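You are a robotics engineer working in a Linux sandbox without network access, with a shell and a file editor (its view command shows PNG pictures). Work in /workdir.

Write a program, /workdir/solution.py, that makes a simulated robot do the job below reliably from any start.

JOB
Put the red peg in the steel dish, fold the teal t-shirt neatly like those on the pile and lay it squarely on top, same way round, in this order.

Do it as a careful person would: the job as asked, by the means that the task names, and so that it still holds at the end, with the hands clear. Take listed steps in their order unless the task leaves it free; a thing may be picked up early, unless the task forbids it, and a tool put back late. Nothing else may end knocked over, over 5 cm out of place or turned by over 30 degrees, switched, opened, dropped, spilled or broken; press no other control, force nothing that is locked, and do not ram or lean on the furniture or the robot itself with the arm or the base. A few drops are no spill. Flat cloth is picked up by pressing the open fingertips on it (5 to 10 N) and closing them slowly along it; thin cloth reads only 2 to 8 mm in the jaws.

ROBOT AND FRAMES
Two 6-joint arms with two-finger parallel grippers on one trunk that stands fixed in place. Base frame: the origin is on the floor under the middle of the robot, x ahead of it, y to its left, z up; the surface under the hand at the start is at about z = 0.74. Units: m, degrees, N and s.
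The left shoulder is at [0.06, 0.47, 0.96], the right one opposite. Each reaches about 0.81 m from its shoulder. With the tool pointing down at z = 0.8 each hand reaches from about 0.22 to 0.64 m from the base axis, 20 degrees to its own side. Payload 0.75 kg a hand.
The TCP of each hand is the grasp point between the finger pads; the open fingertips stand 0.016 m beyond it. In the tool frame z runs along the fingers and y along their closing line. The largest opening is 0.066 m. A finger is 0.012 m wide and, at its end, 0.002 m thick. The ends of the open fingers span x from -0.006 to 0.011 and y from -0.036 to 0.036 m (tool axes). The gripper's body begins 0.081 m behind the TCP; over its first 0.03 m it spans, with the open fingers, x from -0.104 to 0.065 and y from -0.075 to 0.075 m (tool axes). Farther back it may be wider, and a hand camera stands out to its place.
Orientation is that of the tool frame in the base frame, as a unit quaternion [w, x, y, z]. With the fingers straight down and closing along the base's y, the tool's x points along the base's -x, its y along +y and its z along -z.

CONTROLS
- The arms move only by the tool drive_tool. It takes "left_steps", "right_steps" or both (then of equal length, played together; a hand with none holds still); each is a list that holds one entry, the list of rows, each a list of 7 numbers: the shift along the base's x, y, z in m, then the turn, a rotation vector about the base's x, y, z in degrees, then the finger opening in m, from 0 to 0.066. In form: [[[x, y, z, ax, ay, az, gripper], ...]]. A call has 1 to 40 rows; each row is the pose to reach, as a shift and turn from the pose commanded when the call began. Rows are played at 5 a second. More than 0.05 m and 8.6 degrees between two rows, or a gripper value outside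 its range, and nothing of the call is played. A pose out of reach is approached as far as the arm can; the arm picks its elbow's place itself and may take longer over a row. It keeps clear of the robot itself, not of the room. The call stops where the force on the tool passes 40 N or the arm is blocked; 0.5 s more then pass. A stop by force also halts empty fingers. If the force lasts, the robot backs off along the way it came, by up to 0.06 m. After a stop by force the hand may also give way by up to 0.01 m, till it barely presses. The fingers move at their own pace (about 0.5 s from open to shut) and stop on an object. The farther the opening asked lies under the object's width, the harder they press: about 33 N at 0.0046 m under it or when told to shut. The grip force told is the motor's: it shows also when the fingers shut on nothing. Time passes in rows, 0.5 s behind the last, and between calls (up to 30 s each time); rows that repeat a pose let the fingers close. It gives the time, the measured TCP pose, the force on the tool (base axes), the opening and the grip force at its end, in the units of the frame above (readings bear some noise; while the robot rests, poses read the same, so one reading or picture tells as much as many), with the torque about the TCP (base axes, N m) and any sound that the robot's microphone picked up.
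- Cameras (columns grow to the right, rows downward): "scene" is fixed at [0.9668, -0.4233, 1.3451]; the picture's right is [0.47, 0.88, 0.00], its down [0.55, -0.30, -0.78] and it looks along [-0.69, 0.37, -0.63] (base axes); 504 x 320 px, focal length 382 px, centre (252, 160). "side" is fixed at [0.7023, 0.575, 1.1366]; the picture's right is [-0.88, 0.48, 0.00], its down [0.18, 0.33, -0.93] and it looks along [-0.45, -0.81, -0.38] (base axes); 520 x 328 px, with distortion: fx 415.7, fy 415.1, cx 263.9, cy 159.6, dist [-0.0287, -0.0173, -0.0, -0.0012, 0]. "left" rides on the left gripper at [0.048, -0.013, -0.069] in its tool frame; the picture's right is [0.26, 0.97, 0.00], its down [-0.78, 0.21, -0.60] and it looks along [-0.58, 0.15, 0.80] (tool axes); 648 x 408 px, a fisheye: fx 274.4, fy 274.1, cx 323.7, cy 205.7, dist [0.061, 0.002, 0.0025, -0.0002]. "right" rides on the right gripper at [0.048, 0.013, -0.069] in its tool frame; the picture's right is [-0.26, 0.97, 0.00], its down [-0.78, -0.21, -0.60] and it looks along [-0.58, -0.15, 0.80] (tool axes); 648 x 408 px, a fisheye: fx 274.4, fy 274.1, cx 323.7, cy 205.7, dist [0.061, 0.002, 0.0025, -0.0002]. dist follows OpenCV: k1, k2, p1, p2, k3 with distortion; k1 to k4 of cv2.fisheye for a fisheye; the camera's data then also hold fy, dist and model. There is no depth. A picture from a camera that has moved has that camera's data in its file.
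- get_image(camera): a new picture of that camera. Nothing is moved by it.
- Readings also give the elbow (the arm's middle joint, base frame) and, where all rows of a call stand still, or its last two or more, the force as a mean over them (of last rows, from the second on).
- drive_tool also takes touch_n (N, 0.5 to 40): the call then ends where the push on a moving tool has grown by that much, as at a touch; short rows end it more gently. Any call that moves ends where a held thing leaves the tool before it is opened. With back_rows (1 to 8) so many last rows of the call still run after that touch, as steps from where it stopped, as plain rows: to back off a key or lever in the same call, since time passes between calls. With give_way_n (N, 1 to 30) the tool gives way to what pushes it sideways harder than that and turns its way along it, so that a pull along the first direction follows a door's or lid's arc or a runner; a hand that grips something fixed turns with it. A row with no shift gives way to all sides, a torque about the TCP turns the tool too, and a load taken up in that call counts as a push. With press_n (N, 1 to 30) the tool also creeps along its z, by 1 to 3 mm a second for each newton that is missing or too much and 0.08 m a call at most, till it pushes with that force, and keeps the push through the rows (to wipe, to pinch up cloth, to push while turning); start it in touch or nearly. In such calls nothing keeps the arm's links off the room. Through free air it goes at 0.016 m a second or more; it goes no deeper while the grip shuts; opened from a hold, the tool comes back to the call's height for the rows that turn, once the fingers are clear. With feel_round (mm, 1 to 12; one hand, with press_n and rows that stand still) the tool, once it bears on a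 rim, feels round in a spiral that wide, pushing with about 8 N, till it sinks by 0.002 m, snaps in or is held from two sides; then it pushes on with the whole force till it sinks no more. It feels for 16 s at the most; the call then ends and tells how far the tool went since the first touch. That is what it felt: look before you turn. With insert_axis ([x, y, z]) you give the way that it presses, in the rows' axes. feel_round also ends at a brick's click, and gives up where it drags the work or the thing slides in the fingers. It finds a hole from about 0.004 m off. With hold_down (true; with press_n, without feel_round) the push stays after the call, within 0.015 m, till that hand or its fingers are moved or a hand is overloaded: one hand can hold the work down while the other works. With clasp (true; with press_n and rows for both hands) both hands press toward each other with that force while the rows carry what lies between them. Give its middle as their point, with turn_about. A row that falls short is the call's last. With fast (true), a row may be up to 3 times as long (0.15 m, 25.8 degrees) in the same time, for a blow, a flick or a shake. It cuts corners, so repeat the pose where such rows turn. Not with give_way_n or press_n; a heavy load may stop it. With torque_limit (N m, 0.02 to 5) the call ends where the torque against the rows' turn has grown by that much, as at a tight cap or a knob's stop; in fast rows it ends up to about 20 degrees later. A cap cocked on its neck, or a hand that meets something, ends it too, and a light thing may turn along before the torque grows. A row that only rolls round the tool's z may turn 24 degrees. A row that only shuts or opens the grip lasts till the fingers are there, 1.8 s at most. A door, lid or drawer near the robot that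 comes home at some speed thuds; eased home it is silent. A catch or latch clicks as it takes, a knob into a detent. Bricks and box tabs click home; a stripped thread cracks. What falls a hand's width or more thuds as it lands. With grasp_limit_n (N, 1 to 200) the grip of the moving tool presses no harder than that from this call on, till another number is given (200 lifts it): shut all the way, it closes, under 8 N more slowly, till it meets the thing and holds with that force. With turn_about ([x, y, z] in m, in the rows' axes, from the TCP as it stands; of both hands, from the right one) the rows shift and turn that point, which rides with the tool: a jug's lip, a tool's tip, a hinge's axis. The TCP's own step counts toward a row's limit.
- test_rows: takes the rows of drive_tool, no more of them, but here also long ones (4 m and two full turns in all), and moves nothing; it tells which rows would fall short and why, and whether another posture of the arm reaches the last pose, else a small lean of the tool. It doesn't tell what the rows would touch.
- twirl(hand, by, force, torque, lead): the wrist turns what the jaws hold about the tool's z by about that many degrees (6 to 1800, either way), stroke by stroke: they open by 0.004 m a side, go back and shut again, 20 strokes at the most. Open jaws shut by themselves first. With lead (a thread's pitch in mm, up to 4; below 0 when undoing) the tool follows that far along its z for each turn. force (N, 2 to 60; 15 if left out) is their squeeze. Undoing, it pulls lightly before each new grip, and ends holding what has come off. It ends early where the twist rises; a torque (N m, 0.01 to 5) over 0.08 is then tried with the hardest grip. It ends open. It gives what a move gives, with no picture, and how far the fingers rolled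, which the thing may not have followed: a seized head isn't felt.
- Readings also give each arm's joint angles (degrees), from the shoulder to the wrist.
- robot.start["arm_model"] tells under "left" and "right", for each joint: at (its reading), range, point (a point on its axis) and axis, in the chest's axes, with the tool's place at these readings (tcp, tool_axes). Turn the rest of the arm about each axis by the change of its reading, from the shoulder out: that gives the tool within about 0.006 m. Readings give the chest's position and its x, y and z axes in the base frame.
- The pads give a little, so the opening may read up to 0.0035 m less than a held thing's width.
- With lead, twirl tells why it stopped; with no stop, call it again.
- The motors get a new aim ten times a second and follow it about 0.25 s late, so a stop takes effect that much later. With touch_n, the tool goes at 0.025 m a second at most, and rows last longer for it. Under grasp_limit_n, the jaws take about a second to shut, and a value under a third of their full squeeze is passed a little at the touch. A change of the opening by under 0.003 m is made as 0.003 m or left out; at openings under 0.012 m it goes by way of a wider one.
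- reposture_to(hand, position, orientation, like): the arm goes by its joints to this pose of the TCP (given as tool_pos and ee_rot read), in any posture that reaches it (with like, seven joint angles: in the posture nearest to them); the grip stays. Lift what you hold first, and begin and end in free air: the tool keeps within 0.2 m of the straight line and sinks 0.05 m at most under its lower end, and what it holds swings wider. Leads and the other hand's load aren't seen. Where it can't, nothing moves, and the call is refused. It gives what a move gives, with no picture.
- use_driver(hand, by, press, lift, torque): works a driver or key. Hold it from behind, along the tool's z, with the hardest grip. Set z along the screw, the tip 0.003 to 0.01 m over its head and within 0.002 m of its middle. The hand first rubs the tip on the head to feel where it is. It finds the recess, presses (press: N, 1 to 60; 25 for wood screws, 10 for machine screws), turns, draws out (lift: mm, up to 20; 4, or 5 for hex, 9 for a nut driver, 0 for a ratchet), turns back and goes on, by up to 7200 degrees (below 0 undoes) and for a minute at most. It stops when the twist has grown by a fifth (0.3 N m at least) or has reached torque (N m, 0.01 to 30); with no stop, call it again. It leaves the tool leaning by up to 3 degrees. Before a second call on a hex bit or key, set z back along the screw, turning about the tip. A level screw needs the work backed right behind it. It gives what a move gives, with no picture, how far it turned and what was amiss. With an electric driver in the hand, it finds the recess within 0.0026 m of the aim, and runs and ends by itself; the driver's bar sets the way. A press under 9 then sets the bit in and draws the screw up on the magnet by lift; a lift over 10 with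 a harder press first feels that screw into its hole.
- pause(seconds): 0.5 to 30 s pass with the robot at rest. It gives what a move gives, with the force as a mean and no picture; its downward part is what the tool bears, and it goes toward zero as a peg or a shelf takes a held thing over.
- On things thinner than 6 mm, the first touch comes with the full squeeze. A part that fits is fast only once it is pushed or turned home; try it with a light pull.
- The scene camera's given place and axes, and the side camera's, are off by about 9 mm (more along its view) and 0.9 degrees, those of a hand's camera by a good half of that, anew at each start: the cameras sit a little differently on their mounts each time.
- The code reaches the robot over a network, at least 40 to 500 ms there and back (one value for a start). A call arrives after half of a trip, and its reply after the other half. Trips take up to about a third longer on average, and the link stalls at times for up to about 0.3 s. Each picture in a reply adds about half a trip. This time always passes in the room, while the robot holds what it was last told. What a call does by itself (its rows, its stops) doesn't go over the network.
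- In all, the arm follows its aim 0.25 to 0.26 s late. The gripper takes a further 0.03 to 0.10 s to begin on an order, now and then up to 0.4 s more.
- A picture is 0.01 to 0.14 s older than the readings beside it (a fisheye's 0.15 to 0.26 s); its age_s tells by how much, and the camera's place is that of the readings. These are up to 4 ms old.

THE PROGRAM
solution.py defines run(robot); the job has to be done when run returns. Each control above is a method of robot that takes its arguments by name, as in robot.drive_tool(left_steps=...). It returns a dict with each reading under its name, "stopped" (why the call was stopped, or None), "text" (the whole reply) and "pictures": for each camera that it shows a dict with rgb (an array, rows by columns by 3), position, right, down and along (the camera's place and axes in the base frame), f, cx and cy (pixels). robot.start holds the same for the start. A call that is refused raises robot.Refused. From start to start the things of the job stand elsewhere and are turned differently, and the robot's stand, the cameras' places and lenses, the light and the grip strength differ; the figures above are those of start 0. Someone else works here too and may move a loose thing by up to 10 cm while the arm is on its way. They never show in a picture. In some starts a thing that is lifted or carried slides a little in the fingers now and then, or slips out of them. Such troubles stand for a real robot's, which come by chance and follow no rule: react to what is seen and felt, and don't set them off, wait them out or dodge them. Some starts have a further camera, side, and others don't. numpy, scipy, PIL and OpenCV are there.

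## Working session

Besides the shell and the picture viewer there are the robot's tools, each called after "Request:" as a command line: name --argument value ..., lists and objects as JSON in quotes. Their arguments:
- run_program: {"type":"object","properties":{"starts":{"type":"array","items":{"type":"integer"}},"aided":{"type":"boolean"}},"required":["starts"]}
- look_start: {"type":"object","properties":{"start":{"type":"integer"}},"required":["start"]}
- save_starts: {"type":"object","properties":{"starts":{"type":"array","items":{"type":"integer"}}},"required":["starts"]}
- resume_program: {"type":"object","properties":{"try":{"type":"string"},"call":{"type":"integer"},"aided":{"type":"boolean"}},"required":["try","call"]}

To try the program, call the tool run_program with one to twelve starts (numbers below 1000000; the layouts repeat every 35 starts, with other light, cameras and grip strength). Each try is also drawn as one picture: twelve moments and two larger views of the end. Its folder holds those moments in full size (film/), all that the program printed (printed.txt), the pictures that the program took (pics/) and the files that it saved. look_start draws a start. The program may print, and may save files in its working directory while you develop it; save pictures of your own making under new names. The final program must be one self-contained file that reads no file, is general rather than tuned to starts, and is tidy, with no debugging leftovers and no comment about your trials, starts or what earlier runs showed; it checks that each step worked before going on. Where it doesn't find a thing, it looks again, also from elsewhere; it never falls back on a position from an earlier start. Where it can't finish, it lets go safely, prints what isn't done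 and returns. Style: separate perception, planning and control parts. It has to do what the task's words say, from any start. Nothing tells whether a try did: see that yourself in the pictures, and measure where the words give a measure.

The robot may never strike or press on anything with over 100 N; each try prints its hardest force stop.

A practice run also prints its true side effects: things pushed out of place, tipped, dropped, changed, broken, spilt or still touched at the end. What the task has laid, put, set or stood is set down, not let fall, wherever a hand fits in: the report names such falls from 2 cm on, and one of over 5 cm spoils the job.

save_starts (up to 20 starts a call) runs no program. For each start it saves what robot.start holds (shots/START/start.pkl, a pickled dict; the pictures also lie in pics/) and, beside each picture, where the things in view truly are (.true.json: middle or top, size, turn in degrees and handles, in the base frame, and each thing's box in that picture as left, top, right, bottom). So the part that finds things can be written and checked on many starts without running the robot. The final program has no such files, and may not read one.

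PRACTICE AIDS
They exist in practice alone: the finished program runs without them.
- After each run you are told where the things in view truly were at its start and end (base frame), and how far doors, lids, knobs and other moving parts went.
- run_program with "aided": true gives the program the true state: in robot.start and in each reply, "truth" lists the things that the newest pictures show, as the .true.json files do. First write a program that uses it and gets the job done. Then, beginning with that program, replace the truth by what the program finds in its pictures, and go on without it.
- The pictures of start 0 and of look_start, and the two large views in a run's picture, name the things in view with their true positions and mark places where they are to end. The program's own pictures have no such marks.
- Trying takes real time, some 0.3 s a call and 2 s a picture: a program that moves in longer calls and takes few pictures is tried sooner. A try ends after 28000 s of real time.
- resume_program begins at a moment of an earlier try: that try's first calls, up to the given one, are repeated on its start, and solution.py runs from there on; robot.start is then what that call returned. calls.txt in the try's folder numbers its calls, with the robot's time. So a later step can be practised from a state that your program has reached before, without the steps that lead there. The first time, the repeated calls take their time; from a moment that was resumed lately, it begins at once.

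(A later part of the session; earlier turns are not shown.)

```bash
cd /workdir; cat src/00_head.py src/20_plan.py src/30_ctl.py; cat dev/var.py; cat tools/mk.sh
```

```text
"""Put the red peg in the steel dish, fold the teal t-shirt and lay it on the pile.

Parts: geometry, perception (pictures to outlines), planning (outlines to hand paths),
control (hand paths to robot calls) and the job itself, which checks each step.
"""
from collections import namedtuple

import cv2
import numpy as np
from scipy.ndimage import map_coordinates
from scipy.optimize import least_squares
from scipy.spatial.transform import Rotation

HANDS = ("left", "right")
SIDE = {"left": 1, "right": -1}
TABLE = 0.74
OPEN = 0.066


class GiveUp(Exception):
    """The job cannot be carried on."""


# ======================================================================================
# Geometry
# ======================================================================================

Pose = namedtuple("Pose", "tcp axes opening")
FINGERTIP = np.array([0.0043, 0.0, 0.016])


def turn(rotation_vector):
    return Rotation.from_rotvec(rotation_vector, degrees=True).as_matrix()


def turn_between(start, end):
    return Rotation.from_matrix(end @ start.T).as_rotvec(degrees=True)


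def heading(degrees):
    return np.array([np.cos(np.radians(degrees)), np.sin(np.radians(degrees))])


def bearing(vector):
    return np.degrees(np.arctan2(vector[1], vector[0]))


def wrap(degrees, period=360.0):
    return (degrees + period / 2) % period - period / 2


class Frame:
    """A place and a direction on the table: s runs along it and t to its left."""

    def __init__(self, origin, angle):
        self.origin = np.array(origin[:2], float)
        self.angle = float(angle)
        self.along = heading(angle)
        self.across = heading(angle + 90)

    def __call__(self, s, t):
        return self.origin + s * self.along + t * self.across

    def place(self, points):
        return self.origin + np.asarray(points) @ np.array([self.along, self.across])

    def local(self, points):
        return (np.asarray(points)[..., :2] - self.origin) @ np.array([self.along, self.across]).T

    def moved(self, s, t, angle=0.0, pivot=(0.0, 0.0)):
        """This frame turned about one of its own points and shifted along its own axes."""
        centre = self(pivot[0] + s, pivot[1] + t)
        return Frame(centre - Frame((0, 0), self.angle + angle)(*pivot), self.angle + angle)


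def rectangle(s0, s1, t0, t1):
    return np.array([(s0, t0), (s1, t0), (s1, t1), (s0, t1)])


def rounded_rectangle(length, width, radius):
    corners = rectangle(radius - length / 2, length / 2 - radius, radius - width / 2, width / 2 - radius)
    return np.array([corner + radius * heading(180 + 90 * i + angle)
                     for i, corner in enumerate(corners) for angle in range(0, 91, 30)])


def cut(polygon, start, end):
    """The part of a polygon to the left of the line through two points."""
    offset, line = polygon - start, np.subtract(end, start)
    side = line[0] * offset[:, 1] - line[1] * offset[:, 0]
    kept = []
    for a, b, side_a, side_b in zip(polygon, np.roll(polygon, -1, 0), side, np.roll(side, -1)):
        if side_a >= 0:
            kept.append(a)
        if side_a * side_b < 0:
            kept.append(a + (b - a) * side_a / (side_a - side_b))
    return np.array(kept) if len(kept) > 2 else polygon


def outside_by(points, polygon):
    """Signed distance of points from an anticlockwise polygon, positive outside it."""
    edge = np.roll(polygon, -1, 0) - polygon
    offset = points[:, None] - polygon
    share = np.clip((offset * edge).sum(-1) / ((edge * edge).sum(-1) + 1e-12), 0, 1)
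    gap = np.linalg.norm(offset - share[..., None] * edge, axis=-1).min(1)
    straddles = (offset[..., 1] >= 0) != (offset[..., 1] >= edge[:, 1])
    left_of = (edge[:, 0] * offset[..., 1] - edge[:, 1] * offset[..., 0]) * edge[:, 1] > 0
    return np.where((straddles & left_of).sum(1) % 2 == 1, -gap, gap)


class Chain:
    """An arm's kinematics, from the model that the robot gives."""

    JOINTS = [0, 1, 3, 4, 5, 6]

    def __init__(self, start, hand):
        model, chest = start["arm_model"][hand], np.array(start["chest position"])
        self.zero, self.limits, self.points, self.axes = (
            np.array(model[key], float)[self.JOINTS] for key in ("at", "range", "point", "axis"))
        self.points += chest
        self.axes /= np.linalg.norm(self.axes, axis=1, keepdims=True)
        self.tcp = np.array(model["tcp"]) + chest
        self.tool = Rotation.from_matrix(np.array(model["tool_axes"]).T).as_matrix()

    def forward(self, joints):
        """The TCP, the tool's axes and their change (m and rad) for a radian of each joint."""
        rotation, shift, axes, points = np.eye(3), np.zeros(3), [], []
        for axis, point, step in zip(self.axes, self.points, turn(self.axes * (joints - self.zero)[:, None])):
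            axes.append(rotation @ axis)
            points.append(rotation @ point + shift)
            shift = shift + rotation @ (point - step @ point)
            rotation = rotation @ step
        tcp = rotation @ self.tcp + shift
        return tcp, rotation @ self.tool, np.vstack([np.cross(axes, tcp - np.array(points)).T, np.array(axes).T])

    def inverse(self, pose, joints):
        """Joint angles near the given ones for a pose, and by how far they miss it."""
        weight = np.repeat([1.0, 0.2], 3)
        for _ in range(60):
            tcp, axes, jacobian = self.forward(joints)
            miss = np.r_[pose.tcp - tcp, np.radians(turn_between(axes, pose.axes))] * weight
            if np.linalg.norm(miss) < 1e-4:
                break
            jacobian = jacobian * weight[:, None]
            pull = jacobian.T @ miss
            free = np.where(pull > 0, joints < self.limits[:, 1], joints > self.limits[:, 0])
            jacobian = jacobian * free
            damping = 1e-4 + 0.2 * np.linalg.norm(miss)
            step = np.degrees(np.linalg.solve(jacobian.T @ jacobian + damping * np.eye(6), jacobian.T @ miss))
            joints = np.clip(joints + step * min(1, 10 / np.abs(step).max()), *self.limits.T)
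        return joints, np.linalg.norm(miss)


def nudged(pose, change):
    """A pose changed by a shift (m) and a turn (rad)."""
    return Pose(pose.tcp + change[:3], turn(np.degrees(change[3:])) @ pose.axes, pose.opening)


def raised(pose, height):
    return pose._replace(tcp=pose.tcp + [0, 0, height])


def blend(a, b, share):
    return Pose(a.tcp + share * (b.tcp - a.tcp), turn(share * turn_between(a.axes, b.axes)) @ a.axes,
                a.opening + share * (b.opening - a.opening))


# ======================================================================================
# Planning
# ======================================================================================

SHOULDERS = {"left": np.array([0.06, 0.47, 0.96]), "right": np.array([0.06, -0.47, 0.96])}
# The arm's links, its elbow's lowest place from the shoulder (out, up) and the front edge of the base (x, z).
FOREARM, STRETCH, HAND_LENGTH = 0.299, 0.58, 0.194
LOW_ELBOW = (0.284, 0.115)
BASE_EDGE = (0.168, 0.905)
COLUMN_ROOM = 0.175
GRIPPER_BODY = np.array([(x, side * y, z) for x, y in ((-0.104, 0.04), (-0.03, 0.075), (0.065, 0.075))
                         for side in (-1, 1) for z in (-0.081, -0.111)])


def overreach(hand, pose):
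    """By how far a pose lies beyond the arm's easy reach."""
    wrist = pose.tcp - HAND_LENGTH * pose.axes[:, 2] - SHOULDERS[hand]
    drop = max(LOW_ELBOW[1] - wrist[2] + 0.012, 0)
    return max(np.linalg.norm(wrist) - STRETCH, np.hypot(np.hypot(*wrist[:2]) - LOW_ELBOW[0], drop) - FOREARM)


def meets_base(pose):
    corners = pose.tcp + GRIPPER_BODY @ pose.axes.T
    wrist = pose.tcp - HAND_LENGTH * pose.axes[:, 2]
    return (((corners[:, 0] < BASE_EDGE[0]) & (corners[:, 2] < BASE_EDGE[1])).any()
            or min(np.hypot(*(wrist - shoulder)[:2]) for shoulder in SHOULDERS.values()) < COLUMN_ROOM)


def tip_pose(spot, height, axes, opening):
    """The pose with the fingertips over a spot and the lowest of them so high above the table."""
    rise = 0.005 * abs(axes[2, 0]) + opening / 2 * abs(axes[2, 1])
    return Pose(np.r_[spot, TABLE + height + rise] - axes @ FINGERTIP, axes, opening)


def tool_axes(yaw, tilt=0.0, lean=0.0):
    """Fingers down, with the camera facing yaw; tilt swings them that way and lean to the left of it."""
    return Rotation.from_euler("ZYX", [yaw, -tilt, lean], degrees=True).as_matrix() @ np.diag([-1.0, 1.0, -1.0])


def hand_pose(spot, height, yaw, tilt=0.0, lean=0.0, opening=OPEN):
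    return tip_pose(spot, height, tool_axes(yaw, tilt, lean), opening)


def reaching_pose(hand, spot, height, axes, opening=0.0):
    """Like tip_pose, but slanted as far as is needed to reach the spot or to keep off the base."""
    away = heading(bearing(spot - SHOULDERS[hand][:2]))
    pose = tip_pose(spot, height, axes, opening)
    for _ in range(60):
        if overreach(hand, pose) > 0:
            slant = [away[1], -away[0], 0]
        elif meets_base(pose):
            slant = [0, 1, 0]
        else:
            break
        pose = tip_pose(spot, height, turn(slant) @ pose.axes, opening)
    return pose


def look_pose(hand, spot, yaw=0.0, height=0.3, opening=OPEN):
    """A pose from which the hand's camera shows the surroundings of a spot."""
    spot = np.array(spot) - 0.05 * height * heading(yaw)
    while overreach(hand, hand_pose(spot, height, yaw, -8)) > 0:
        spot = spot - 0.005 * heading(bearing(spot - SHOULDERS[hand][:2]))
    while meets_base(hand_pose(spot, height, yaw, -8)):
        spot = spot + [0.005, 0]
    return hand_pose(spot, height, yaw, -8, opening=opening)


def wrist_roll(hand, pose):
    """The last joint's angle for a pose with the fingers about straight down."""
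    wrist = pose.tcp - HAND_LENGTH * pose.axes[:, 2] - SHOULDERS[hand]
    return wrap(bearing(-pose.axes[:, 0]) - bearing(wrist))


def free_path(hand, start, end):
    """A way through free air on which the wrist does not roll past its stop, and a moment's rest."""
    half = blend(start, end, 0.5)
    if abs(wrap(wrist_roll(hand, half) - (wrist_roll(hand, start) + wrist_roll(hand, end)) / 2)) > 90:
        half = half._replace(axes=half.axes @ turn([0, 0, 180]))
    return [half, end, end, end]


def against_drift(hand, path):
    """A path offset for how a pressing hand drifts outward, creeps along its fingers and lags by friction."""
    tips = np.array([pose.tcp[:2] for pose in path])
    steps = np.diff(tips, axis=0, prepend=tips[:1])
    offsets = []
    for pose, tip, step in zip(path, tips, steps):
        reach = tip - SHOULDERS[hand][:2]
        offsets.append(0.004 * step / (np.linalg.norm(step) + 0.0005) - 0.016 * reach
                       - 0.065 * (reach @ reach) * pose.axes[:2, 2])
    return [pose._replace(tcp=pose.tcp + np.r_[offset, 0]) for pose, offset in zip(path, offsets)]


def slide_paths(start, end, spots, yaws, height, splay=0.0):
    """Paths of fingertips that press on cloth and take it from one frame to another."""
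    pivot = np.mean(list(spots.values()), 0)
    angle = wrap(end.angle - start.angle)
    shift = start.local(end(*pivot)) - pivot
    shares = np.linspace(0, 1, 1 + int(max(2, np.linalg.norm(shift) / 0.02, abs(angle) / 5.5)))
    frames = [start.moved(*shift * share, angle * share, pivot) for share in shares]
    return {hand: [reaching_pose(hand, frame(*(spot + 0.02 * share * (spot - pivot))), height,
                                 tool_axes(yaws[hand] + angle * share, 0, -SIDE[hand] * splay))
                   for frame, share in zip(frames, shares)]
            for hand, spot in spots.items()}


def spots_abreast(shirt, direction):
    """Two spots well inside a folded shirt, in line with a direction on the table."""
    line = heading(direction - shirt.frame.angle)
    room = np.array([shirt.folded_length / 2 - 0.036, shirt.width / 2 - 0.03])
    arm = line * min(room / (np.abs(line) + 1e-6))
    return {hand: shirt.frame.local(shirt.middle.origin) + SIDE[hand] * arm for hand in HANDS}


def push_path(pile, goal, tilts):
    """Where the open fingers come down beside a pile, and their path that takes it sideways to a goal."""
    start = pile.shirt.middle
    side = np.sign(start.local(goal.origin)[1])
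    contact = -side * (pile.shirt.width / 2 + 0.010)
    shares = np.linspace(0, 1, 2 + int(np.linalg.norm(goal.origin - start.origin) / 0.016))
    frames = [start.moved(*start.local(goal.origin) * share, wrap(goal.angle - start.angle) * share) for share in shares]
    # The path rises a little, since fingers that sink press the pile onto the table.
    path = [hand_pose(frame(0, contact), 0.005 + 0.0003 * i, frame.angle + 90 * side, np.interp(i, (0, 5), tilts))
            for i, frame in enumerate(frames)]
    return path[0]._replace(tcp=path[0].tcp - 0.010 * side * np.r_[start.across, 0]), path


class EdgeGrip:
    """A pinch across the cloth's edge: one finger pins the cloth, the other sweeps the edge against it.

    The camera faces along the edge, to the left (facing 1) or the right (-1) of the inward direction.
    """

    def __init__(self, hand, edge, inward, facing, bite, tilt, lean, sweep):
        self.hand, self.inward, self.facing = hand, inward, facing
        self.tilt, self.lean, self.opening = tilt, lean, min(bite + sweep, OPEN)
        self.spot = edge + bite * heading(inward)
        while 0 <= self.tilt < 24 and overreach(hand, self.at_edge(0.0)) > 0:
            self.tilt += 1

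    def axes(self, tilt, lean, twist=0.0):
        """A positive lean points the fingers inward."""
        return tool_axes(self.inward + twist + 90 * self.facing, tilt, -self.facing * lean)

    def at_edge(self, height, shut=0.0):
        opening = self.opening * (1 - shut)
        return tip_pose(self.spot - opening / 2 * heading(self.inward), height, self.axes(self.tilt, self.lean), opening)

    def carry(self, points, leans, twists=0.0, tilts=0.0):
        """Poses through points (x, y, height), the lean and the twist changing evenly between two values."""
        angles = (np.linspace(*np.broadcast_to(pair, 2), len(points)) for pair in (tilts, leans, twists))
        return [reaching_pose(self.hand, point[:2], point[2], self.axes(*angle))
                for point, *angle in zip(np.array(points), *angles)]


def arch(start, end, rise, heights):
    """Points on half an ellipse from one spot to another."""
    angles = np.linspace(0, np.pi, 13)[1:]
    shares = (1 - np.cos(angles)) / 2
    lift = rise * np.linalg.norm(end - start) / 2 * np.sin(angles)
    return np.c_[start + shares[:, None] * (end - start), np.interp(shares, (0, 1), heights) + lift]


def descent(start, end, heights, sag):
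    """Points from over one spot down to another, on a quarter ellipse or, with a sag of 1, on its chord."""
    shares = np.linspace(0, 1, 11)
    forward = np.sin(shares * np.pi / 2) * (1 - sag) + shares * sag
    down = (1 - np.cos(shares * np.pi / 2)) * (1 - sag) + shares * sag
    return np.c_[start + forward[:, None] * (end - start), np.interp(down, (0, 1), heights)]


def release_path(hand, pose, direction, opening, comb):
    """Open a little, comb the cloth's edge flat along a direction and rise."""
    tip = pose.tcp + pose.axes @ FINGERTIP
    height = tip[2] - TABLE - 0.005 * abs(pose.axes[2, 0])
    steps = [(0, 0)] * 3 + [(comb * share, 0) for share in (1 / 3, 2 / 3, 1)] + [(comb, 0.025), (comb, 0.06)]
    return [reaching_pose(hand, tip[:2] + along * direction, height + up, pose.axes, opening) for along, up in steps]


# ======================================================================================
# Control
# ======================================================================================

class Arm:
    """One arm: where it is, where it is aimed, and what must be commanded to get it there."""

    # The joints trail their command by about this much (degrees), as their friction holds them back.
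    LAG = np.array([0.25, 1.1, 0.9, 0.7, 0.6, 0.5])
    # A pressing hand stays behind its command by this much (m) times the square of its reach (m).
    GIVE = 0.065
    # A free hand sags by this much (m) times the square of its reach (m).
    SAG = 0.05

    def __init__(self, hand, start):
        self.hand = hand
        self.chain = Chain(start, hand)
        self.eye = HandEye()
        self.read(start)
        self.lag = np.zeros(6)
        self.sent = self.reading
        self.stay()

    def read(self, reply):
        w, x, y, z = reply[self.hand + "_ee_rot"]
        self.reading = Pose(np.array(reply[self.hand + "_tool_pos"], float),
                            Rotation.from_quat([x, y, z, w]).as_matrix(),
                            float(np.clip(reply[self.hand + "_width"], 0, OPEN)))
        self.joints = np.array(reply[self.hand + "_joint angles"], float)[Chain.JOINTS]
        self.jacobian = self.chain.forward(self.joints)[2]
        self.force = np.array(reply[self.hand + "_wrist_force"])  #DEV

    @property
    def pose(self):
        return nudged(self.reading, self.eye.error(self.jacobian))

    @property
    def tip(self):
        pose = self.pose
        return pose.tcp + pose.axes @ FINGERTIP

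    def stay(self, opening=None):
        """Aim at where the hand is."""
        self.aim = self.pose._replace(opening=self.reading.opening if opening is None else opening)
        self.aim_joints, self.aim_jacobian = self.joints, self.jacobian

    def command_for(self, pose):
        """Aim at the next pose; gives the command that makes up for the arm's errors and friction."""
        told = nudged(pose, -self.eye.error(self.aim_jacobian))
        joints = self.chain.inverse(told, self.aim_joints)[0]
        self.lag = np.clip(self.lag + 2 * (joints - self.aim_joints), -self.LAG, self.LAG)
        self.aim, self.aim_joints, self.aim_jacobian = pose, joints, self.chain.forward(joints)[2]
        return nudged(pose, self.aim_jacobian @ np.radians(self.lag) - self.eye.error(self.aim_jacobian))

    def rows_for(self, poses):
        origin, reach, rows = self.sent, self.aim_jacobian[2, 1], []
        for pose in poses:
            command = self.command_for(pose)
            shift, twist = command.tcp - self.sent.tcp, turn_between(self.sent.axes, command.axes)
            shift *= min(1, 0.047 / (np.linalg.norm(shift) + 1e-9))
            twist *= min(1, 8.4 / (np.linalg.norm(twist) + 1e-9))
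            self.sent = nudged(self.sent, np.r_[shift, np.radians(twist)])
            row = raised(self.sent, self.SAG * (self.aim_jacobian[2, 1] ** 2 - reach ** 2))
            rows.append(np.r_[row.tcp - origin.tcp, turn_between(origin.axes, row.axes), np.clip(pose.opening, 0, OPEN)].tolist())
        return rows

    def learn(self, share):
        """Let later commands make up for a share of what the hand has missed its command by."""
        felt = nudged(self.reading, self.aim_jacobian @ np.radians(self.lag))
        miss = np.r_[felt.tcp - self.sent.tcp, np.radians(turn_between(self.sent.axes, felt.axes))]
        self.sent = nudged(self.sent, share * miss)

    def note_press(self):
        """Take in that pressing has carried the command on, beyond what the fingers touch."""
        along = self.sent.axes[:, 2]
        depth = self.GIVE * self.jacobian[2, 1] ** 2
        self.sent = self.sent._replace(tcp=self.sent.tcp + along * (depth - (self.sent.tcp - self.reading.tcp) @ along))


class Rig:
    """Both arms and their cameras."""

    def __init__(self, robot):
        self.robot = robot
        self.arms = {hand: Arm(hand, robot.start) for hand in HANDS}

    def __getitem__(self, hand):
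        return self.arms[hand]

    def _note(self, reply):
        self.reply = reply
        for arm in self.arms.values():
            arm.read(reply)

    def view(self, hand, reply=None):
        reply = reply or self.robot.get_image(camera=hand)
        self.shown = reply  #DEV
        arm = self[hand]
        return View(reply["pictures"][hand], arm.reading, arm.jacobian, arm.eye)

    def go(self, poses):
        """Take hands to poses through free air."""
        self.follow({hand: free_path(hand, self[hand].aim, pose) for hand, pose in poses.items()})

    def look(self, poses):
        """Take hands to poses and give what their cameras show there."""
        self.go(poses)
        return [self.view(hand) for hand in poses]

    def move(self, paths, step=0.043, twist=8.0, trust=0.6, **options):
        """Move hands together along lists of poses of equal length; tells whether they got through."""
        paths = {hand: [self[hand].aim] + (path if isinstance(path, list) else [path]) for hand, path in paths.items()}
        poses = {hand: [] for hand in paths}
        for legs in zip(*(zip(path, path[1:]) for path in paths.values())):
            count = int(np.ceil(max(1, *(np.linalg.norm(b.tcp - a.tcp) / step for a, b in legs),
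                                    *(np.linalg.norm(turn_between(a.axes, b.axes)) / twist for a, b in legs)) - 1e-6))
            for hand, (a, b) in zip(paths, legs):
                poses[hand] += [blend(a, b, (k + 1) / count) for k in range(count)]
        for first in range(0, len(poses[next(iter(poses))]), 40):
            steps = {hand + "_steps": [self[hand].rows_for(poses[hand][first:first + 40])] for hand in poses}
            self._note(self.robot.drive_tool(**steps, **options))
            halted = bool(self.reply["stopped"]) or "out of reach" in self.reply["text"]
            for hand in poses:
                if halted:
                    self[hand].stay(self[hand].aim.opening)
                    self[hand].learn(1.0)
                elif "press_n" in options:
                    self[hand].note_press()
                else:
                    self[hand].learn(trust)
            if halted:
                return False
        return True

    def progress(self, paths):
        """The index of the poses that the hands are nearest to."""
        return int(np.argmin(sum(np.linalg.norm([pose.tcp - self[hand].pose.tcp for pose in path], axis=1)
                                 for hand, path in paths.items())))

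    def follow(self, paths, holding=False, **options):
        """Like move, but goes on after a stop. With holding, it ends with False where a hand comes to be empty."""
        for skip in (0, 1, 1, 1, 1):
            through = self.move(paths, **options)
            if holding and not all(self.holds(hand) for hand in paths):
                return False
            if through:
                return True
            first = self.progress(paths) + skip
            paths = {hand: path[first:] or path[-1:] for hand, path in paths.items()}
        if any(np.linalg.norm(self[hand].pose.tcp - path[-1].tcp) > 0.04 for hand, path in paths.items()):
            raise GiveUp("an arm does not get through")
        return True

    def press_along(self, paths, force=7.0):
        """Come down to the paths' first poses, then follow the paths with a steady push."""
        self.move({hand: raised(path[0], 0.012) for hand, path in paths.items()})
        self.move({hand: path[0] for hand, path in paths.items()}, step=0.01, trust=0.0)
        return self.move({hand: [path[0]] + against_drift(hand, [path[0]] * 3 + path) for hand, path in paths.items()},
                         press_n=force)

    def rise(self, hands, height, opening=None):
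        """Lift hands straight up, with the same opening or another."""
        aims = {hand: self[hand].aim if opening is None else self[hand].aim._replace(opening=opening) for hand in hands}
        self.follow({hand: [raised(aim, height)] for hand, aim in aims.items()}, step=0.03, trust=0.9)

    def holds(self, hand, least=0.0008):
        """Whether the fingers are told to shut and something keeps them so far apart."""
        return self[hand].aim.opening < 0.001 and least < self[hand].reading.opening < 0.025

    def let_go(self):
        """Set down whatever is held, open and take the hands up."""
        loaded = [hand for hand in HANDS if self.holds(hand)]
        if loaded:
            self.move({hand: raised(self[hand].aim, TABLE + 0.008 - self[hand].tip[2]) for hand in loaded},
                      step=0.02, touch_n=12)
            self.move({hand: [self[hand].aim._replace(opening=0.025)] * 3 for hand in loaded})
        for hand in HANDS:
            if self[hand].tip[2] < TABLE + 0.15:
                self.move({hand: raised(self[hand].aim, TABLE + 0.16 - self[hand].tip[2])})



VAR={0:dict(),1:dict(hoff=0.02),2:dict(pt=0.042),3:dict(hoff=0.02,low=0.0),
4:dict(),5:dict(hw=-0.006),6:dict(hoff=0.02,pt=0.042),7:dict(hw=-0.006,hoff=0.02),
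8:dict(),9:dict(drag=0.0,dip=-0.01),10:dict(hoff=0.02),11:dict(drag=0.045,dip=0.04)}
#!/bin/bash
cd /workdir; cat src/[0-4]*.py dev/starts.py dev/dbg.py "$@" > solution.py
```

```bash
cd /workdir; cat src/10_see.py src/11_things.py
```

```text
# ======================================================================================
# Perception
# ======================================================================================

# A finger's outline near its end, and a hull of all of it, from its inner face (tool axes).
FINGER_EDGES = np.array([[(-0.0145, 0.0037, -0.025), (-0.0005, 0, 0.016)],
                         [(-0.0005, 0, 0.016), (0.009, 0, 0.016)],
                         [(0.009, 0.002, 0.016), (0.0183, 0.0167, -0.025)]])
FINGER_HULLS = (
    np.vstack([FINGER_EDGES.reshape(-1, 3), [(-0.032, 0.008, -0.075), (0.026, 0.03, -0.06), (0.026, 0.006, -0.06)]]),
    np.array([(x, y, z) for x in (-0.02, 0.021) for y, z in
              ((0.012, -0.025), (0.021, -0.024), (0.04, -0.03), (0.052, -0.05), (0.05, -0.08), (0.01, -0.08))]))

# The right half of a t-shirt's outline, from the middle of its hem to the nape.
HALF_SHIRT = np.array([(0, 0), (0, -0.167), (0.261, -0.167), (0.247, -0.207), (0.338, -0.259), (0.347, -0.253),
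                       (0.40, -0.167), (0.438, -0.072), (0.452, -0.054), (0.442, -0.04), (0.437, -0.02), (0.436, 0)])
SHIRT = np.vstack([HALF_SHIRT, HALF_SHIRT[-2:0:-1] * [1, -1]])


class HandEye:
    """How a hand and its camera truly lie, against what the motors tell."""

    # Likely sizes of the joints' offsets and of their sag (degrees), and of the arm's own shift (m).
    SPREADS = [1, 1, 1, 2.5, 2, 2.5] + [0.7, 0.7, 0.7, 1.0] + [0.006] * 3

    def __init__(self):
        self.values = np.zeros(len(self.SPREADS))
        self.mount = np.zeros(3)

    def error(self, jacobian):
        offsets = self.values[:6] + np.r_[0, self.values[6:10], 0] * jacobian[2] / 0.4
        return jacobian @ np.radians(offsets) + np.r_[self.values[10:], 0, 0, 0]


class View:
    """One picture of a hand's fisheye camera."""

    def __init__(self, picture, reading, jacobian, eye):
        self.rgb = picture["rgb"]
        self.reading, self.jacobian, self.eye = reading, jacobian, eye
        self.focal = np.array([picture["f"], picture.get("fy", picture["f"])])
        self.centre = np.array([picture["cx"], picture["cy"]])
        self.distortion = np.array(picture["dist"][:4])
        self.lens = (np.array(picture["position"]) - reading.tcp) @ reading.axes
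        self.lens_axes = np.array([picture[key] for key in ("right", "down", "along")]) @ reading.axes
        self.colour = cv2.GaussianBlur(self.rgb.astype(np.float32), (0, 0), 0.8)
        self._clear = None

    @property
    def pose(self):
        return nudged(self.reading, self.eye.error(self.jacobian))

    def _bend(self, angle):
        return 1 + sum(k * angle ** (2 * i + 2) for i, k in enumerate(self.distortion))

    def pixels_of_tool(self, points):
        ray = (points - self.lens - self.eye.mount) @ self.lens_axes.T
        radius = np.maximum(np.linalg.norm(ray[..., :2], axis=-1, keepdims=True), 1e-9)
        angle = np.minimum(np.arctan2(radius, ray[..., 2:]), 1.9)
        return ray[..., :2] / radius * angle * self._bend(angle) * self.focal + self.centre

    def pixels(self, points):
        pose = self.pose
        return self.pixels_of_tool((points - pose.tcp) @ pose.axes)

    def tool_rays(self, pixels):
        flat = (pixels - self.centre) / self.focal
        bent = np.maximum(np.linalg.norm(flat, axis=-1, keepdims=True), 1e-9)
        angle = bent
        for _ in range(6):
            angle = bent / self._bend(angle)
        return np.concatenate([flat / bent * np.sin(angle), np.cos(angle)], -1) @ self.lens_axes

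    def cast(self, tool_rays):
        """The lens's place and these rays in the base frame."""
        pose = self.pose
        return pose.tcp + pose.axes @ (self.lens + self.eye.mount), tool_rays @ pose.axes.T

    @property
    def clear(self):
        """Mask of the pixels that show neither the own fingers nor the lens's dark rim."""
        if self._clear is None:
            hidden = np.zeros(self.rgb.shape[:2], np.uint8)
            share = np.linspace(0, 1, 7)[:, None, None, None]
            for hull in FINGER_HULLS:
                for side in (-1, 1):
                    corners = (hull + [0, self.reading.opening / 2, 0]) * [1, side, 1]
                    lines = (corners[:, None] * share + corners * (1 - share)).reshape(-1, 3)
                    cv2.fillConvexPoly(hidden, cv2.convexHull(self.pixels_of_tool(lines).astype(np.int32)), 1)
            rows, columns = np.indices(hidden.shape)
            hidden[np.hypot(columns - self.centre[0], rows - self.centre[1]) > 0.48 * hidden.shape[1]] = 1
            hidden[[0, -1]] = 1
            self._clear = cv2.dilate(hidden, np.ones((11, 11))) == 0
        return self._clear

    def teal(self):
        red, green, blue = np.moveaxis(self.colour, -1, 0)
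        return (np.minimum(green, blue) - red) / (green + 12) > 0.2

    def red(self):
        red, green, blue = np.moveaxis(self.colour, -1, 0)
        return (red - np.maximum(green, blue) > 0.26 * (red + 12)) & (green - blue < 0.3 * (red - blue))

    def warm(self):
        red, _, blue = np.moveaxis(self.colour, -1, 0)
        return red - blue > 0.33 * (red + 12)

    def stack(self):
        """Mask of the pile together with the teal shirt."""
        return cv2.morphologyEx((self.warm() | self.teal()).astype(np.uint8), cv2.MORPH_CLOSE, np.ones((9, 9))) > 0

    def glints(self):
        """How far each pixel is on a thin, bright and colourless line (0 to 1)."""
        light = np.log(self.colour.mean(-1) + 10)
        ridge = cv2.morphologyEx(light, cv2.MORPH_TOPHAT, cv2.getStructuringElement(cv2.MORPH_ELLIPSE, (11, 11)))
        coloured = cv2.dilate((self.warm() | self.teal()).astype(np.uint8), np.ones((7, 7))) > 0
        return np.where(coloured, 0, np.clip(ridge / 0.15 - 0.3, 0, 1))

    def border(self, mask, count=300):
        """Rays (tool axes) through the border of a mask's large blobs, where nothing hides it."""
        contours = cv2.findContours(mask.astype(np.uint8), cv2.RETR_EXTERNAL, cv2.CHAIN_APPROX_NONE)[0]
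        points = np.vstack([c[:, 0] for c in contours if cv2.contourArea(c) > 300] + [np.zeros((0, 2), int)])
        value = self.colour.max(-1)
        robot = (value < 0.45 * np.median(value[self.clear])) & ~mask
        robot = cv2.dilate(cv2.morphologyEx(robot.astype(np.uint8), cv2.MORPH_OPEN, np.ones((7, 7))), np.ones((9, 9)))
        points = points[(self.clear & (robot == 0))[points[:, 1], points[:, 0]]]
        rays = self.tool_rays(points.astype(float))
        rays = rays[self.cast(rays)[1][:, 2] < -0.25]
        return rays[::max(1, len(rays) // count)]

    def sample(self, image, points):
        """An image's values at points of the room, and whether each is in plain sight."""
        pixel = np.round(self.pixels(points)).astype(int)
        column = np.clip(pixel[..., 0], 0, image.shape[1] - 1)
        row = np.clip(pixel[..., 1], 0, image.shape[0] - 1)
        return image[row, column], self.clear[row, column]


def on_level(lens, rays, z):
    return lens[:2] + rays[..., :2] * (z - lens[2]) / np.minimum(rays[..., 2:], -0.05)


def lifted(points, z):
    return np.concatenate([points, np.full_like(points[..., :1], z)], -1)


def find_mount(views):
    """The camera's offset on its hand, from where the open fingers show against the brighter room."""
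    view = views[0]
    light = np.log(np.max([v.colour.max(-1) for v in views], 0) + 10)
    share = np.linspace(0.08, 0.92, 12)[:, None]
    points, normals = [], []
    for side in (-1, 1):
        edges = (FINGER_EDGES + [0, view.reading.opening / 2, 0]) * [1, side, 1]
        inside = view.pixels_of_tool(edges.mean((0, 1)))
        for start, end in edges:
            points.append(start + share * (end - start))
            pixel = view.pixels_of_tool(points[-1])
            normal = np.gradient(pixel, axis=0)[:, ::-1] * [1, -1]
            normal *= np.sign(((pixel - inside) * normal).sum(1, keepdims=True))
            normals.append(normal / np.linalg.norm(normal, axis=1, keepdims=True))
    points, normals = np.vstack(points), np.vstack(normals)
    grid = np.indices((9, 9, 9)).reshape(3, -1).T - 4
    offset = np.zeros(3)
    for step, reach in ((0.0025, 5.0), (0.001, 2.5), (0.0004, 1.5)):
        offsets = offset + grid * step
        pixel = view.pixels_of_tool(points - offsets[:, None])
        outer, inner = (map_coordinates(light, np.moveaxis((pixel + k * normals)[..., ::-1], -1, 0), order=1,
                                        mode="nearest") for k in (reach, -reach))
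        score = np.clip(outer - inner, -0.6, 0.6).mean(1) - 160 * (offsets ** 2).sum(1)
        offset = offsets[score.argmax()]
    return view.eye.mount + offset


class Plan:
    """A grid over the table, on which what several views show is put together."""

    def __init__(self, frame=Frame((0, 0), 0), s=(0.1, 0.86), t=(-0.7, 0.6), cell=0.004):
        self.frame, self.cell = frame, cell
        self.local = np.stack(np.meshgrid(np.arange(*s, cell), np.arange(*t, cell), indexing="ij"), -1)
        self.points = frame.place(self.local)

    def votes(self, views, masks, z):
        """From 1 where all views show their mask to -1 where none does; 0 where unseen."""
        total, weight = np.zeros((2, *self.points.shape[:2]))
        points = lifted(self.points, z)
        for view, mask in zip(views, masks):
            hit, seen = view.sample(mask, points)
            ray = points - view.cast(np.zeros(3))[0]
            share = seen * (np.abs(ray[..., 2]) / np.linalg.norm(ray, axis=-1)) ** 4
            total += share * (2.0 * hit - 1)
            weight += share
        return (total / (weight + 0.01)).astype(np.float32)

    def disc(self, radius):
        return cv2.getStructuringElement(cv2.MORPH_ELLIPSE, (2 * round(radius / self.cell) + 1,) * 2)

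    def stamp(self, polygon, angle, line=0.0):
        """A polygon, or its edge as a line so wide, drawn round the middle of a kernel that sums to 1."""
        half = int((np.linalg.norm(polygon, axis=1).max() + line) / self.cell) + 2
        kernel = np.zeros((2 * half + 1,) * 2, np.float32)
        corners = Frame((0, 0), angle - self.frame.angle).place(polygon) / self.cell + half
        corners = [np.round(16 * corners[:, ::-1]).astype(np.int32)]
        if line:
            cv2.polylines(kernel, corners, True, 1, round(line / self.cell), shift=4)
        else:
            cv2.fillPoly(kernel, corners, 1, shift=4)
        return kernel / kernel.sum()

    def best(self, scores_at, angles):
        """The frame with the highest score among all cells and angles, and that score."""
        best = (None, -np.inf)
        for angle in angles:
            scores = scores_at(angle)
            cell = np.unravel_index(scores.argmax(), scores.shape)
            if scores[cell] > best[1]:
                best = (Frame(self.points[cell], angle), float(scores[cell]))
        return best

    def best_match(self, votes, polygon, angles):
        """The frame in which a polygon covers the votes best."""
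        middle = (polygon.max(0) + polygon.min(0)) / 2
        frame, _ = self.best(lambda angle: mean_under(self.stamp(polygon - middle, angle), votes), angles)
        return frame.moved(*-middle)


def mean_under(kernel, grid):
    return cv2.filter2D(grid, -1, kernel, borderType=cv2.BORDER_CONSTANT)


def plan_round(spot, reach, cell):
    return Plan(Frame(spot, 0), (-reach, reach), (-reach, reach), cell)


def misses(view, rays, frame, polygon, height=0.0, base=TABLE):
    """By about how many pixels rays pass outside the silhouette of a polygon of some height."""
    lens, rays = view.cast(rays)
    levels = (0.002,) if height == 0 else np.linspace(0.002, height - 0.002, 2 + int(height / 0.02))
    gap = np.min([outside_by(frame.local(on_level(lens, rays, base + z)), polygon) for z in levels], 0)
    return gap * view.focal[0] * np.abs(rays[:, 2]) ** 1.5 / (lens[2] - base)


def fit(errors, spreads, widths=(12, 4, 1.5)):
    """Values near zero (within their spreads) that make most of the pixel errors small."""
    spreads = np.array(spreads, float)
    values = np.zeros(len(spreads))
    for width in widths:
        def residuals(x):
            error = errors(x * spreads)
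            return np.r_[0.3 * np.sign(error) * np.sqrt(np.log1p((error / width) ** 2)) * 1.5, x]
        values = least_squares(residuals, values, diff_step=None, max_nfev=25, xtol=1e-3, ftol=1e-4).x
    return values * spreads


def calibrate(views, eyes):
    """Find the spread-out shirt and both hands' errors together; gives it and the fit's quality."""
    masks = [view.teal() for view in views]
    plan = Plan()
    guess = plan.best_match(plan.votes(views, masks, TABLE), SHIRT, range(-180, 180, 6))
    borders = [view.border(mask, 120) for view, mask in zip(views, masks)]

    def adopt(x):
        for eye, values in zip(eyes, np.split(x[4:], len(eyes))):
            eye.values = values
        return guess.moved(x[0], x[1], x[2], (0.22, 0)), 1 + x[3]

    def errors(x):
        frame, scale = adopt(x)
        return np.concatenate([misses(v, b, frame, SHIRT * scale) for v, b in zip(views, borders)])

    x = fit(errors, [0.05, 0.05, 10, 0.01] + HandEye.SPREADS * len(eyes))
    return Garment(*adopt(x)), np.mean(np.abs(errors(x)) < 2.5)


class Garment:
    """The shirt as it lies: its frame (at the middle of the hem, toward the collar) and its folds.

    A fold is told by where it passes the two ends of the part that is left: "left" and "right" by
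    their t at the hem and at the shoulder, "waist" by its s at the right and at the left.
    """

    def __init__(self, frame, scale, folds=None):
        self.frame, self.scale, self.folds = frame, scale, dict(folds or {})
        self.length = SHIRT[:, 0].max() * scale

    def but(self, frame=None, **folds):
        return Garment(frame or self.frame, self.scale, {**self.folds, **folds})

    def folded(self, width, length):
        """This shirt as it lies when it is folded to a size."""
        return self.but(left=np.full(2, width / 2), right=np.full(2, -width / 2), waist=np.full(2, self.length - length))

    @property
    def width(self):
        return np.mean(self.folds["left"] - self.folds["right"])

    @property
    def folded_length(self):
        return self.length - np.mean(self.folds["waist"])

    @property
    def middle(self):
        """The frame at the middle of the folded shirt."""
        return self.frame.moved(self.length - self.folded_length / 2, np.mean([self.folds["left"], self.folds["right"]]))

    @property
    def thickness(self):
        return (0.0, 0.010, 0.012, 0.028)[len(self.folds)]

    @property
    def outline(self):
        outline = SHIRT * self.scale
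        for name, (a, b) in self.folds.items():
            line = {"left": ((self.length, b), (0, a)), "right": ((0, a), (self.length, b)),
                    "waist": ((b, 0.1), (a, -0.1))}[name]
            outline = cut(outline, *line)
        return outline


def align(views, guess, near=None, reach=0.03, slack=0.015, base=TABLE, radius=0.1, swivel=2):
    """Fit a garment to what the views show, or only round one of its points; gives it and the fit's quality."""
    pivot = guess.outline.mean(0) if near is None else np.array(near)
    borders = []
    for view in views:
        rays = view.border(view.teal(), 600)
        if near is not None:
            rays = rays[np.linalg.norm(guess.frame.local(on_level(*view.cast(rays), base)) - pivot, axis=1) < radius]
        borders.append(rays[::max(1, len(rays) // 200)])
    if sum(map(len, borders)) < 20:
        return guess, 0.0

    def adopt(x):
        folds = {name: fold + x[3 + 2 * i:5 + 2 * i] for i, (name, fold) in enumerate(guess.folds.items())}
        return guess.but(guess.frame.moved(*x[:3], pivot), **folds)

    def errors(x):
        shirt = adopt(x)
        outline = shirt.outline
        return np.concatenate([misses(view, rays, shirt.frame, outline, shirt.thickness, base)
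                               for view, rays in zip(views, borders)])

    spreads = [reach, reach, 8 if near is None else swivel] + [slack] * 2 * len(guess.folds)
    x = fit(errors, spreads, (15, 5, 2) if near is None else (25, 8, 4))
    return adopt(x), np.mean(np.abs(errors(x)) < (4 if near is None else 8))


def search(views, guess, angles=range(-30, 31, 3)):
    """Find a garment anywhere on the table, turned about as guessed."""
    plan = Plan()
    votes = plan.votes(views, [view.teal() for view in views], TABLE + guess.thickness / 2)
    frame = plan.best_match(votes, guess.outline, [guess.frame.angle + angle for angle in angles])
    return align(views, guess.but(frame))


PEG_LENGTH, PEG_HEIGHT = 0.08, 0.016
DISH_RIM = rounded_rectangle(0.127, 0.097, 0.02)
DISH_HEIGHT = 0.027


def find_peg(views, pile, near=None, floor=TABLE):
    """The frame of a red blob of the peg's size that is no part of a larger thing, or None."""
    plan = Plan(cell=0.002) if near is None else plan_round(near, 0.18, 0.0015)
    z = floor + PEG_HEIGHT / 2
    red = plan.votes(views, [view.red() for view in views], z) > 0.05
    warm = plan.votes(views, [view.warm() for view in views], z) > 0.05
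    count, labels = cv2.connectedComponents(cv2.morphologyEx(red.astype(np.uint8), cv2.MORPH_CLOSE, plan.disc(0.008)))
    found = []
    for label in range(1, count):
        blob = (labels == label).astype(np.uint8)
        points = plan.points[blob > 0]
        if len(points) * plan.cell ** 2 < 0.0004:
            continue
        frame = Frame(points.mean(0), bearing(np.linalg.svd(points - points.mean(0), full_matrices=False)[2][0]))
        low, high = np.percentile(frame.local(points), (1, 99), axis=0)
        length, width = high - low
        crowd = warm[cv2.dilate(blob, plan.disc(0.018)) > cv2.dilate(blob, plan.disc(0.008))].mean()
        on_pile = outside_by(pile.shirt.frame.local(frame.origin[None]), pile.shirt.outline)[0] < 0.012
        if 0.05 < length < 0.11 and width < 0.035 and crowd < 0.25 and not on_pile:
            away = 0 if near is None else np.linalg.norm(frame.origin - near)
            found.append((abs(length - PEG_LENGTH) + 0.2 * crowd + 0.2 * away, frame.moved(*(low + high) / 2)))
    return min(found, key=lambda pair: pair[0])[1] if found else None


def find_dish(views, near=None):
    """The frame of the steel dish, by its gleaming rim, or None."""
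    plan = Plan(cell=0.003) if near is None else plan_round(near, 0.2, 0.0015)
    z = TABLE + DISH_HEIGHT
    seen = plan.votes(views, [view.clear for view in views], z)
    gleam = cv2.GaussianBlur(plan.votes(views, [view.glints() for view in views], z) + seen, (0, 0), 1.0) / 2
    frame, score = plan.best(lambda angle: mean_under(plan.stamp(DISH_RIM, angle, 0.003), gleam)
                             - mean_under(plan.stamp(DISH_RIM * 1.3, angle, 0.006), gleam), range(0, 180, 4))
    log('  dish score', round(score, 2))  #DEV
    return frame if score > 0.15 else None


def lies_in(peg, dish):
    ends = peg.place([(-PEG_LENGTH / 2, 0), (PEG_LENGTH / 2, 0)])
    return outside_by(dish.local(ends), DISH_RIM).max() < 0


class Pile:
    """The pile's top shirt, as a folded garment, the level that it offers and whether the teal one lies on it."""

    def __init__(self, shirt, top, covered=False):
        self.shirt, self.top, self.covered = shirt, top, covered

    def at(self, middle):
        frame = middle.moved(*-self.shirt.frame.local(self.shirt.middle.origin))
        return Pile(self.shirt.but(frame), self.top, self.covered)


def seams(views, frame, z):
    """How strongly thin dark lines, as of a collar, show in a patch round a frame."""
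    points = lifted(Plan(frame, (-0.025, 0.025), (-0.05, 0.05), 0.002).points, z)
    depths = []
    for view in views:
        green, seen = view.sample(view.colour[..., 1], points)
        if seen.all():
            light = cv2.GaussianBlur(np.log(green + 10), (0, 0), 1.0)
            depths.append(np.mean(cv2.morphologyEx(light, cv2.MORPH_BLACKHAT, np.ones((13, 13))) ** 2))
    return np.mean(depths) if depths else np.nan


def find_pile(views, scale, known=None):
    """Find the pile and measure its shirts, or find a known pile again; None if it is not seen."""
    covered = known is not None and known.covered
    masks = [view.stack() if covered else view.warm() for view in views]
    shirt = Garment(None, scale).folded(0.19 * scale, 0.23 * scale) if known is None else known.shirt
    height = 0.06 if known is None else known.top - TABLE
    plan = Plan()
    angles = range(-180, 180, 4) if known is None else shirt.frame.angle + np.arange(-32, 33, 4)
    guess = plan.best_match(plan.votes(views, masks, TABLE + height - 0.01), shirt.outline, angles)
    middle = (shirt.length - shirt.folded_length / 2, 0)
    if known is None:
        front, back = (seams(views, guess.moved(middle[0] + s, 0), TABLE + height) for s in (0.055, -0.055))
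        log('  seams', round(front * 1e3, 2), round(back * 1e3, 2))  #DEV
        if not max(front, back) > 2 * min(back, front):
            return None
        guess = guess.moved(0, 0, 0 if front > back else 180, middle)
    borders = []
    for view, mask in zip(views, masks):
        rays = view.border(mask, 600)
        rays = rays[outside_by(guess.local(on_level(*view.cast(rays), TABLE + height / 2)), shirt.outline) < 0.06]
        borders.append(rays[::max(1, len(rays) // 120)])
    if sum(map(len, borders)) < 40:
        return None

    def adopt(x):
        sized = shirt.folded(shirt.width + x[3], shirt.folded_length + x[4])
        return Pile(sized.but(guess.moved(*x[:3], middle)), TABLE + height + x[5], covered)

    def errors(x):
        pile = adopt(x)
        return np.concatenate([misses(view, rays, pile.shirt.frame, pile.shirt.outline, pile.top - TABLE)
                               for view, rays in zip(views, borders)])

    spreads = [0.03, 0.03, 8] + ([0.01, 0.01, 0.006] if known is None else [0.001] * 3)
    x = fit(errors, spreads, (10, 4))
    log('  pile q', round(np.mean(1 / (1 + (errors(x) / (8 if covered else 3)) ** 2)), 2))  #DEV
    return adopt(x) if np.mean(1 / (1 + (errors(x) / (8 if covered else 3)) ** 2)) > 0.4 else None
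```

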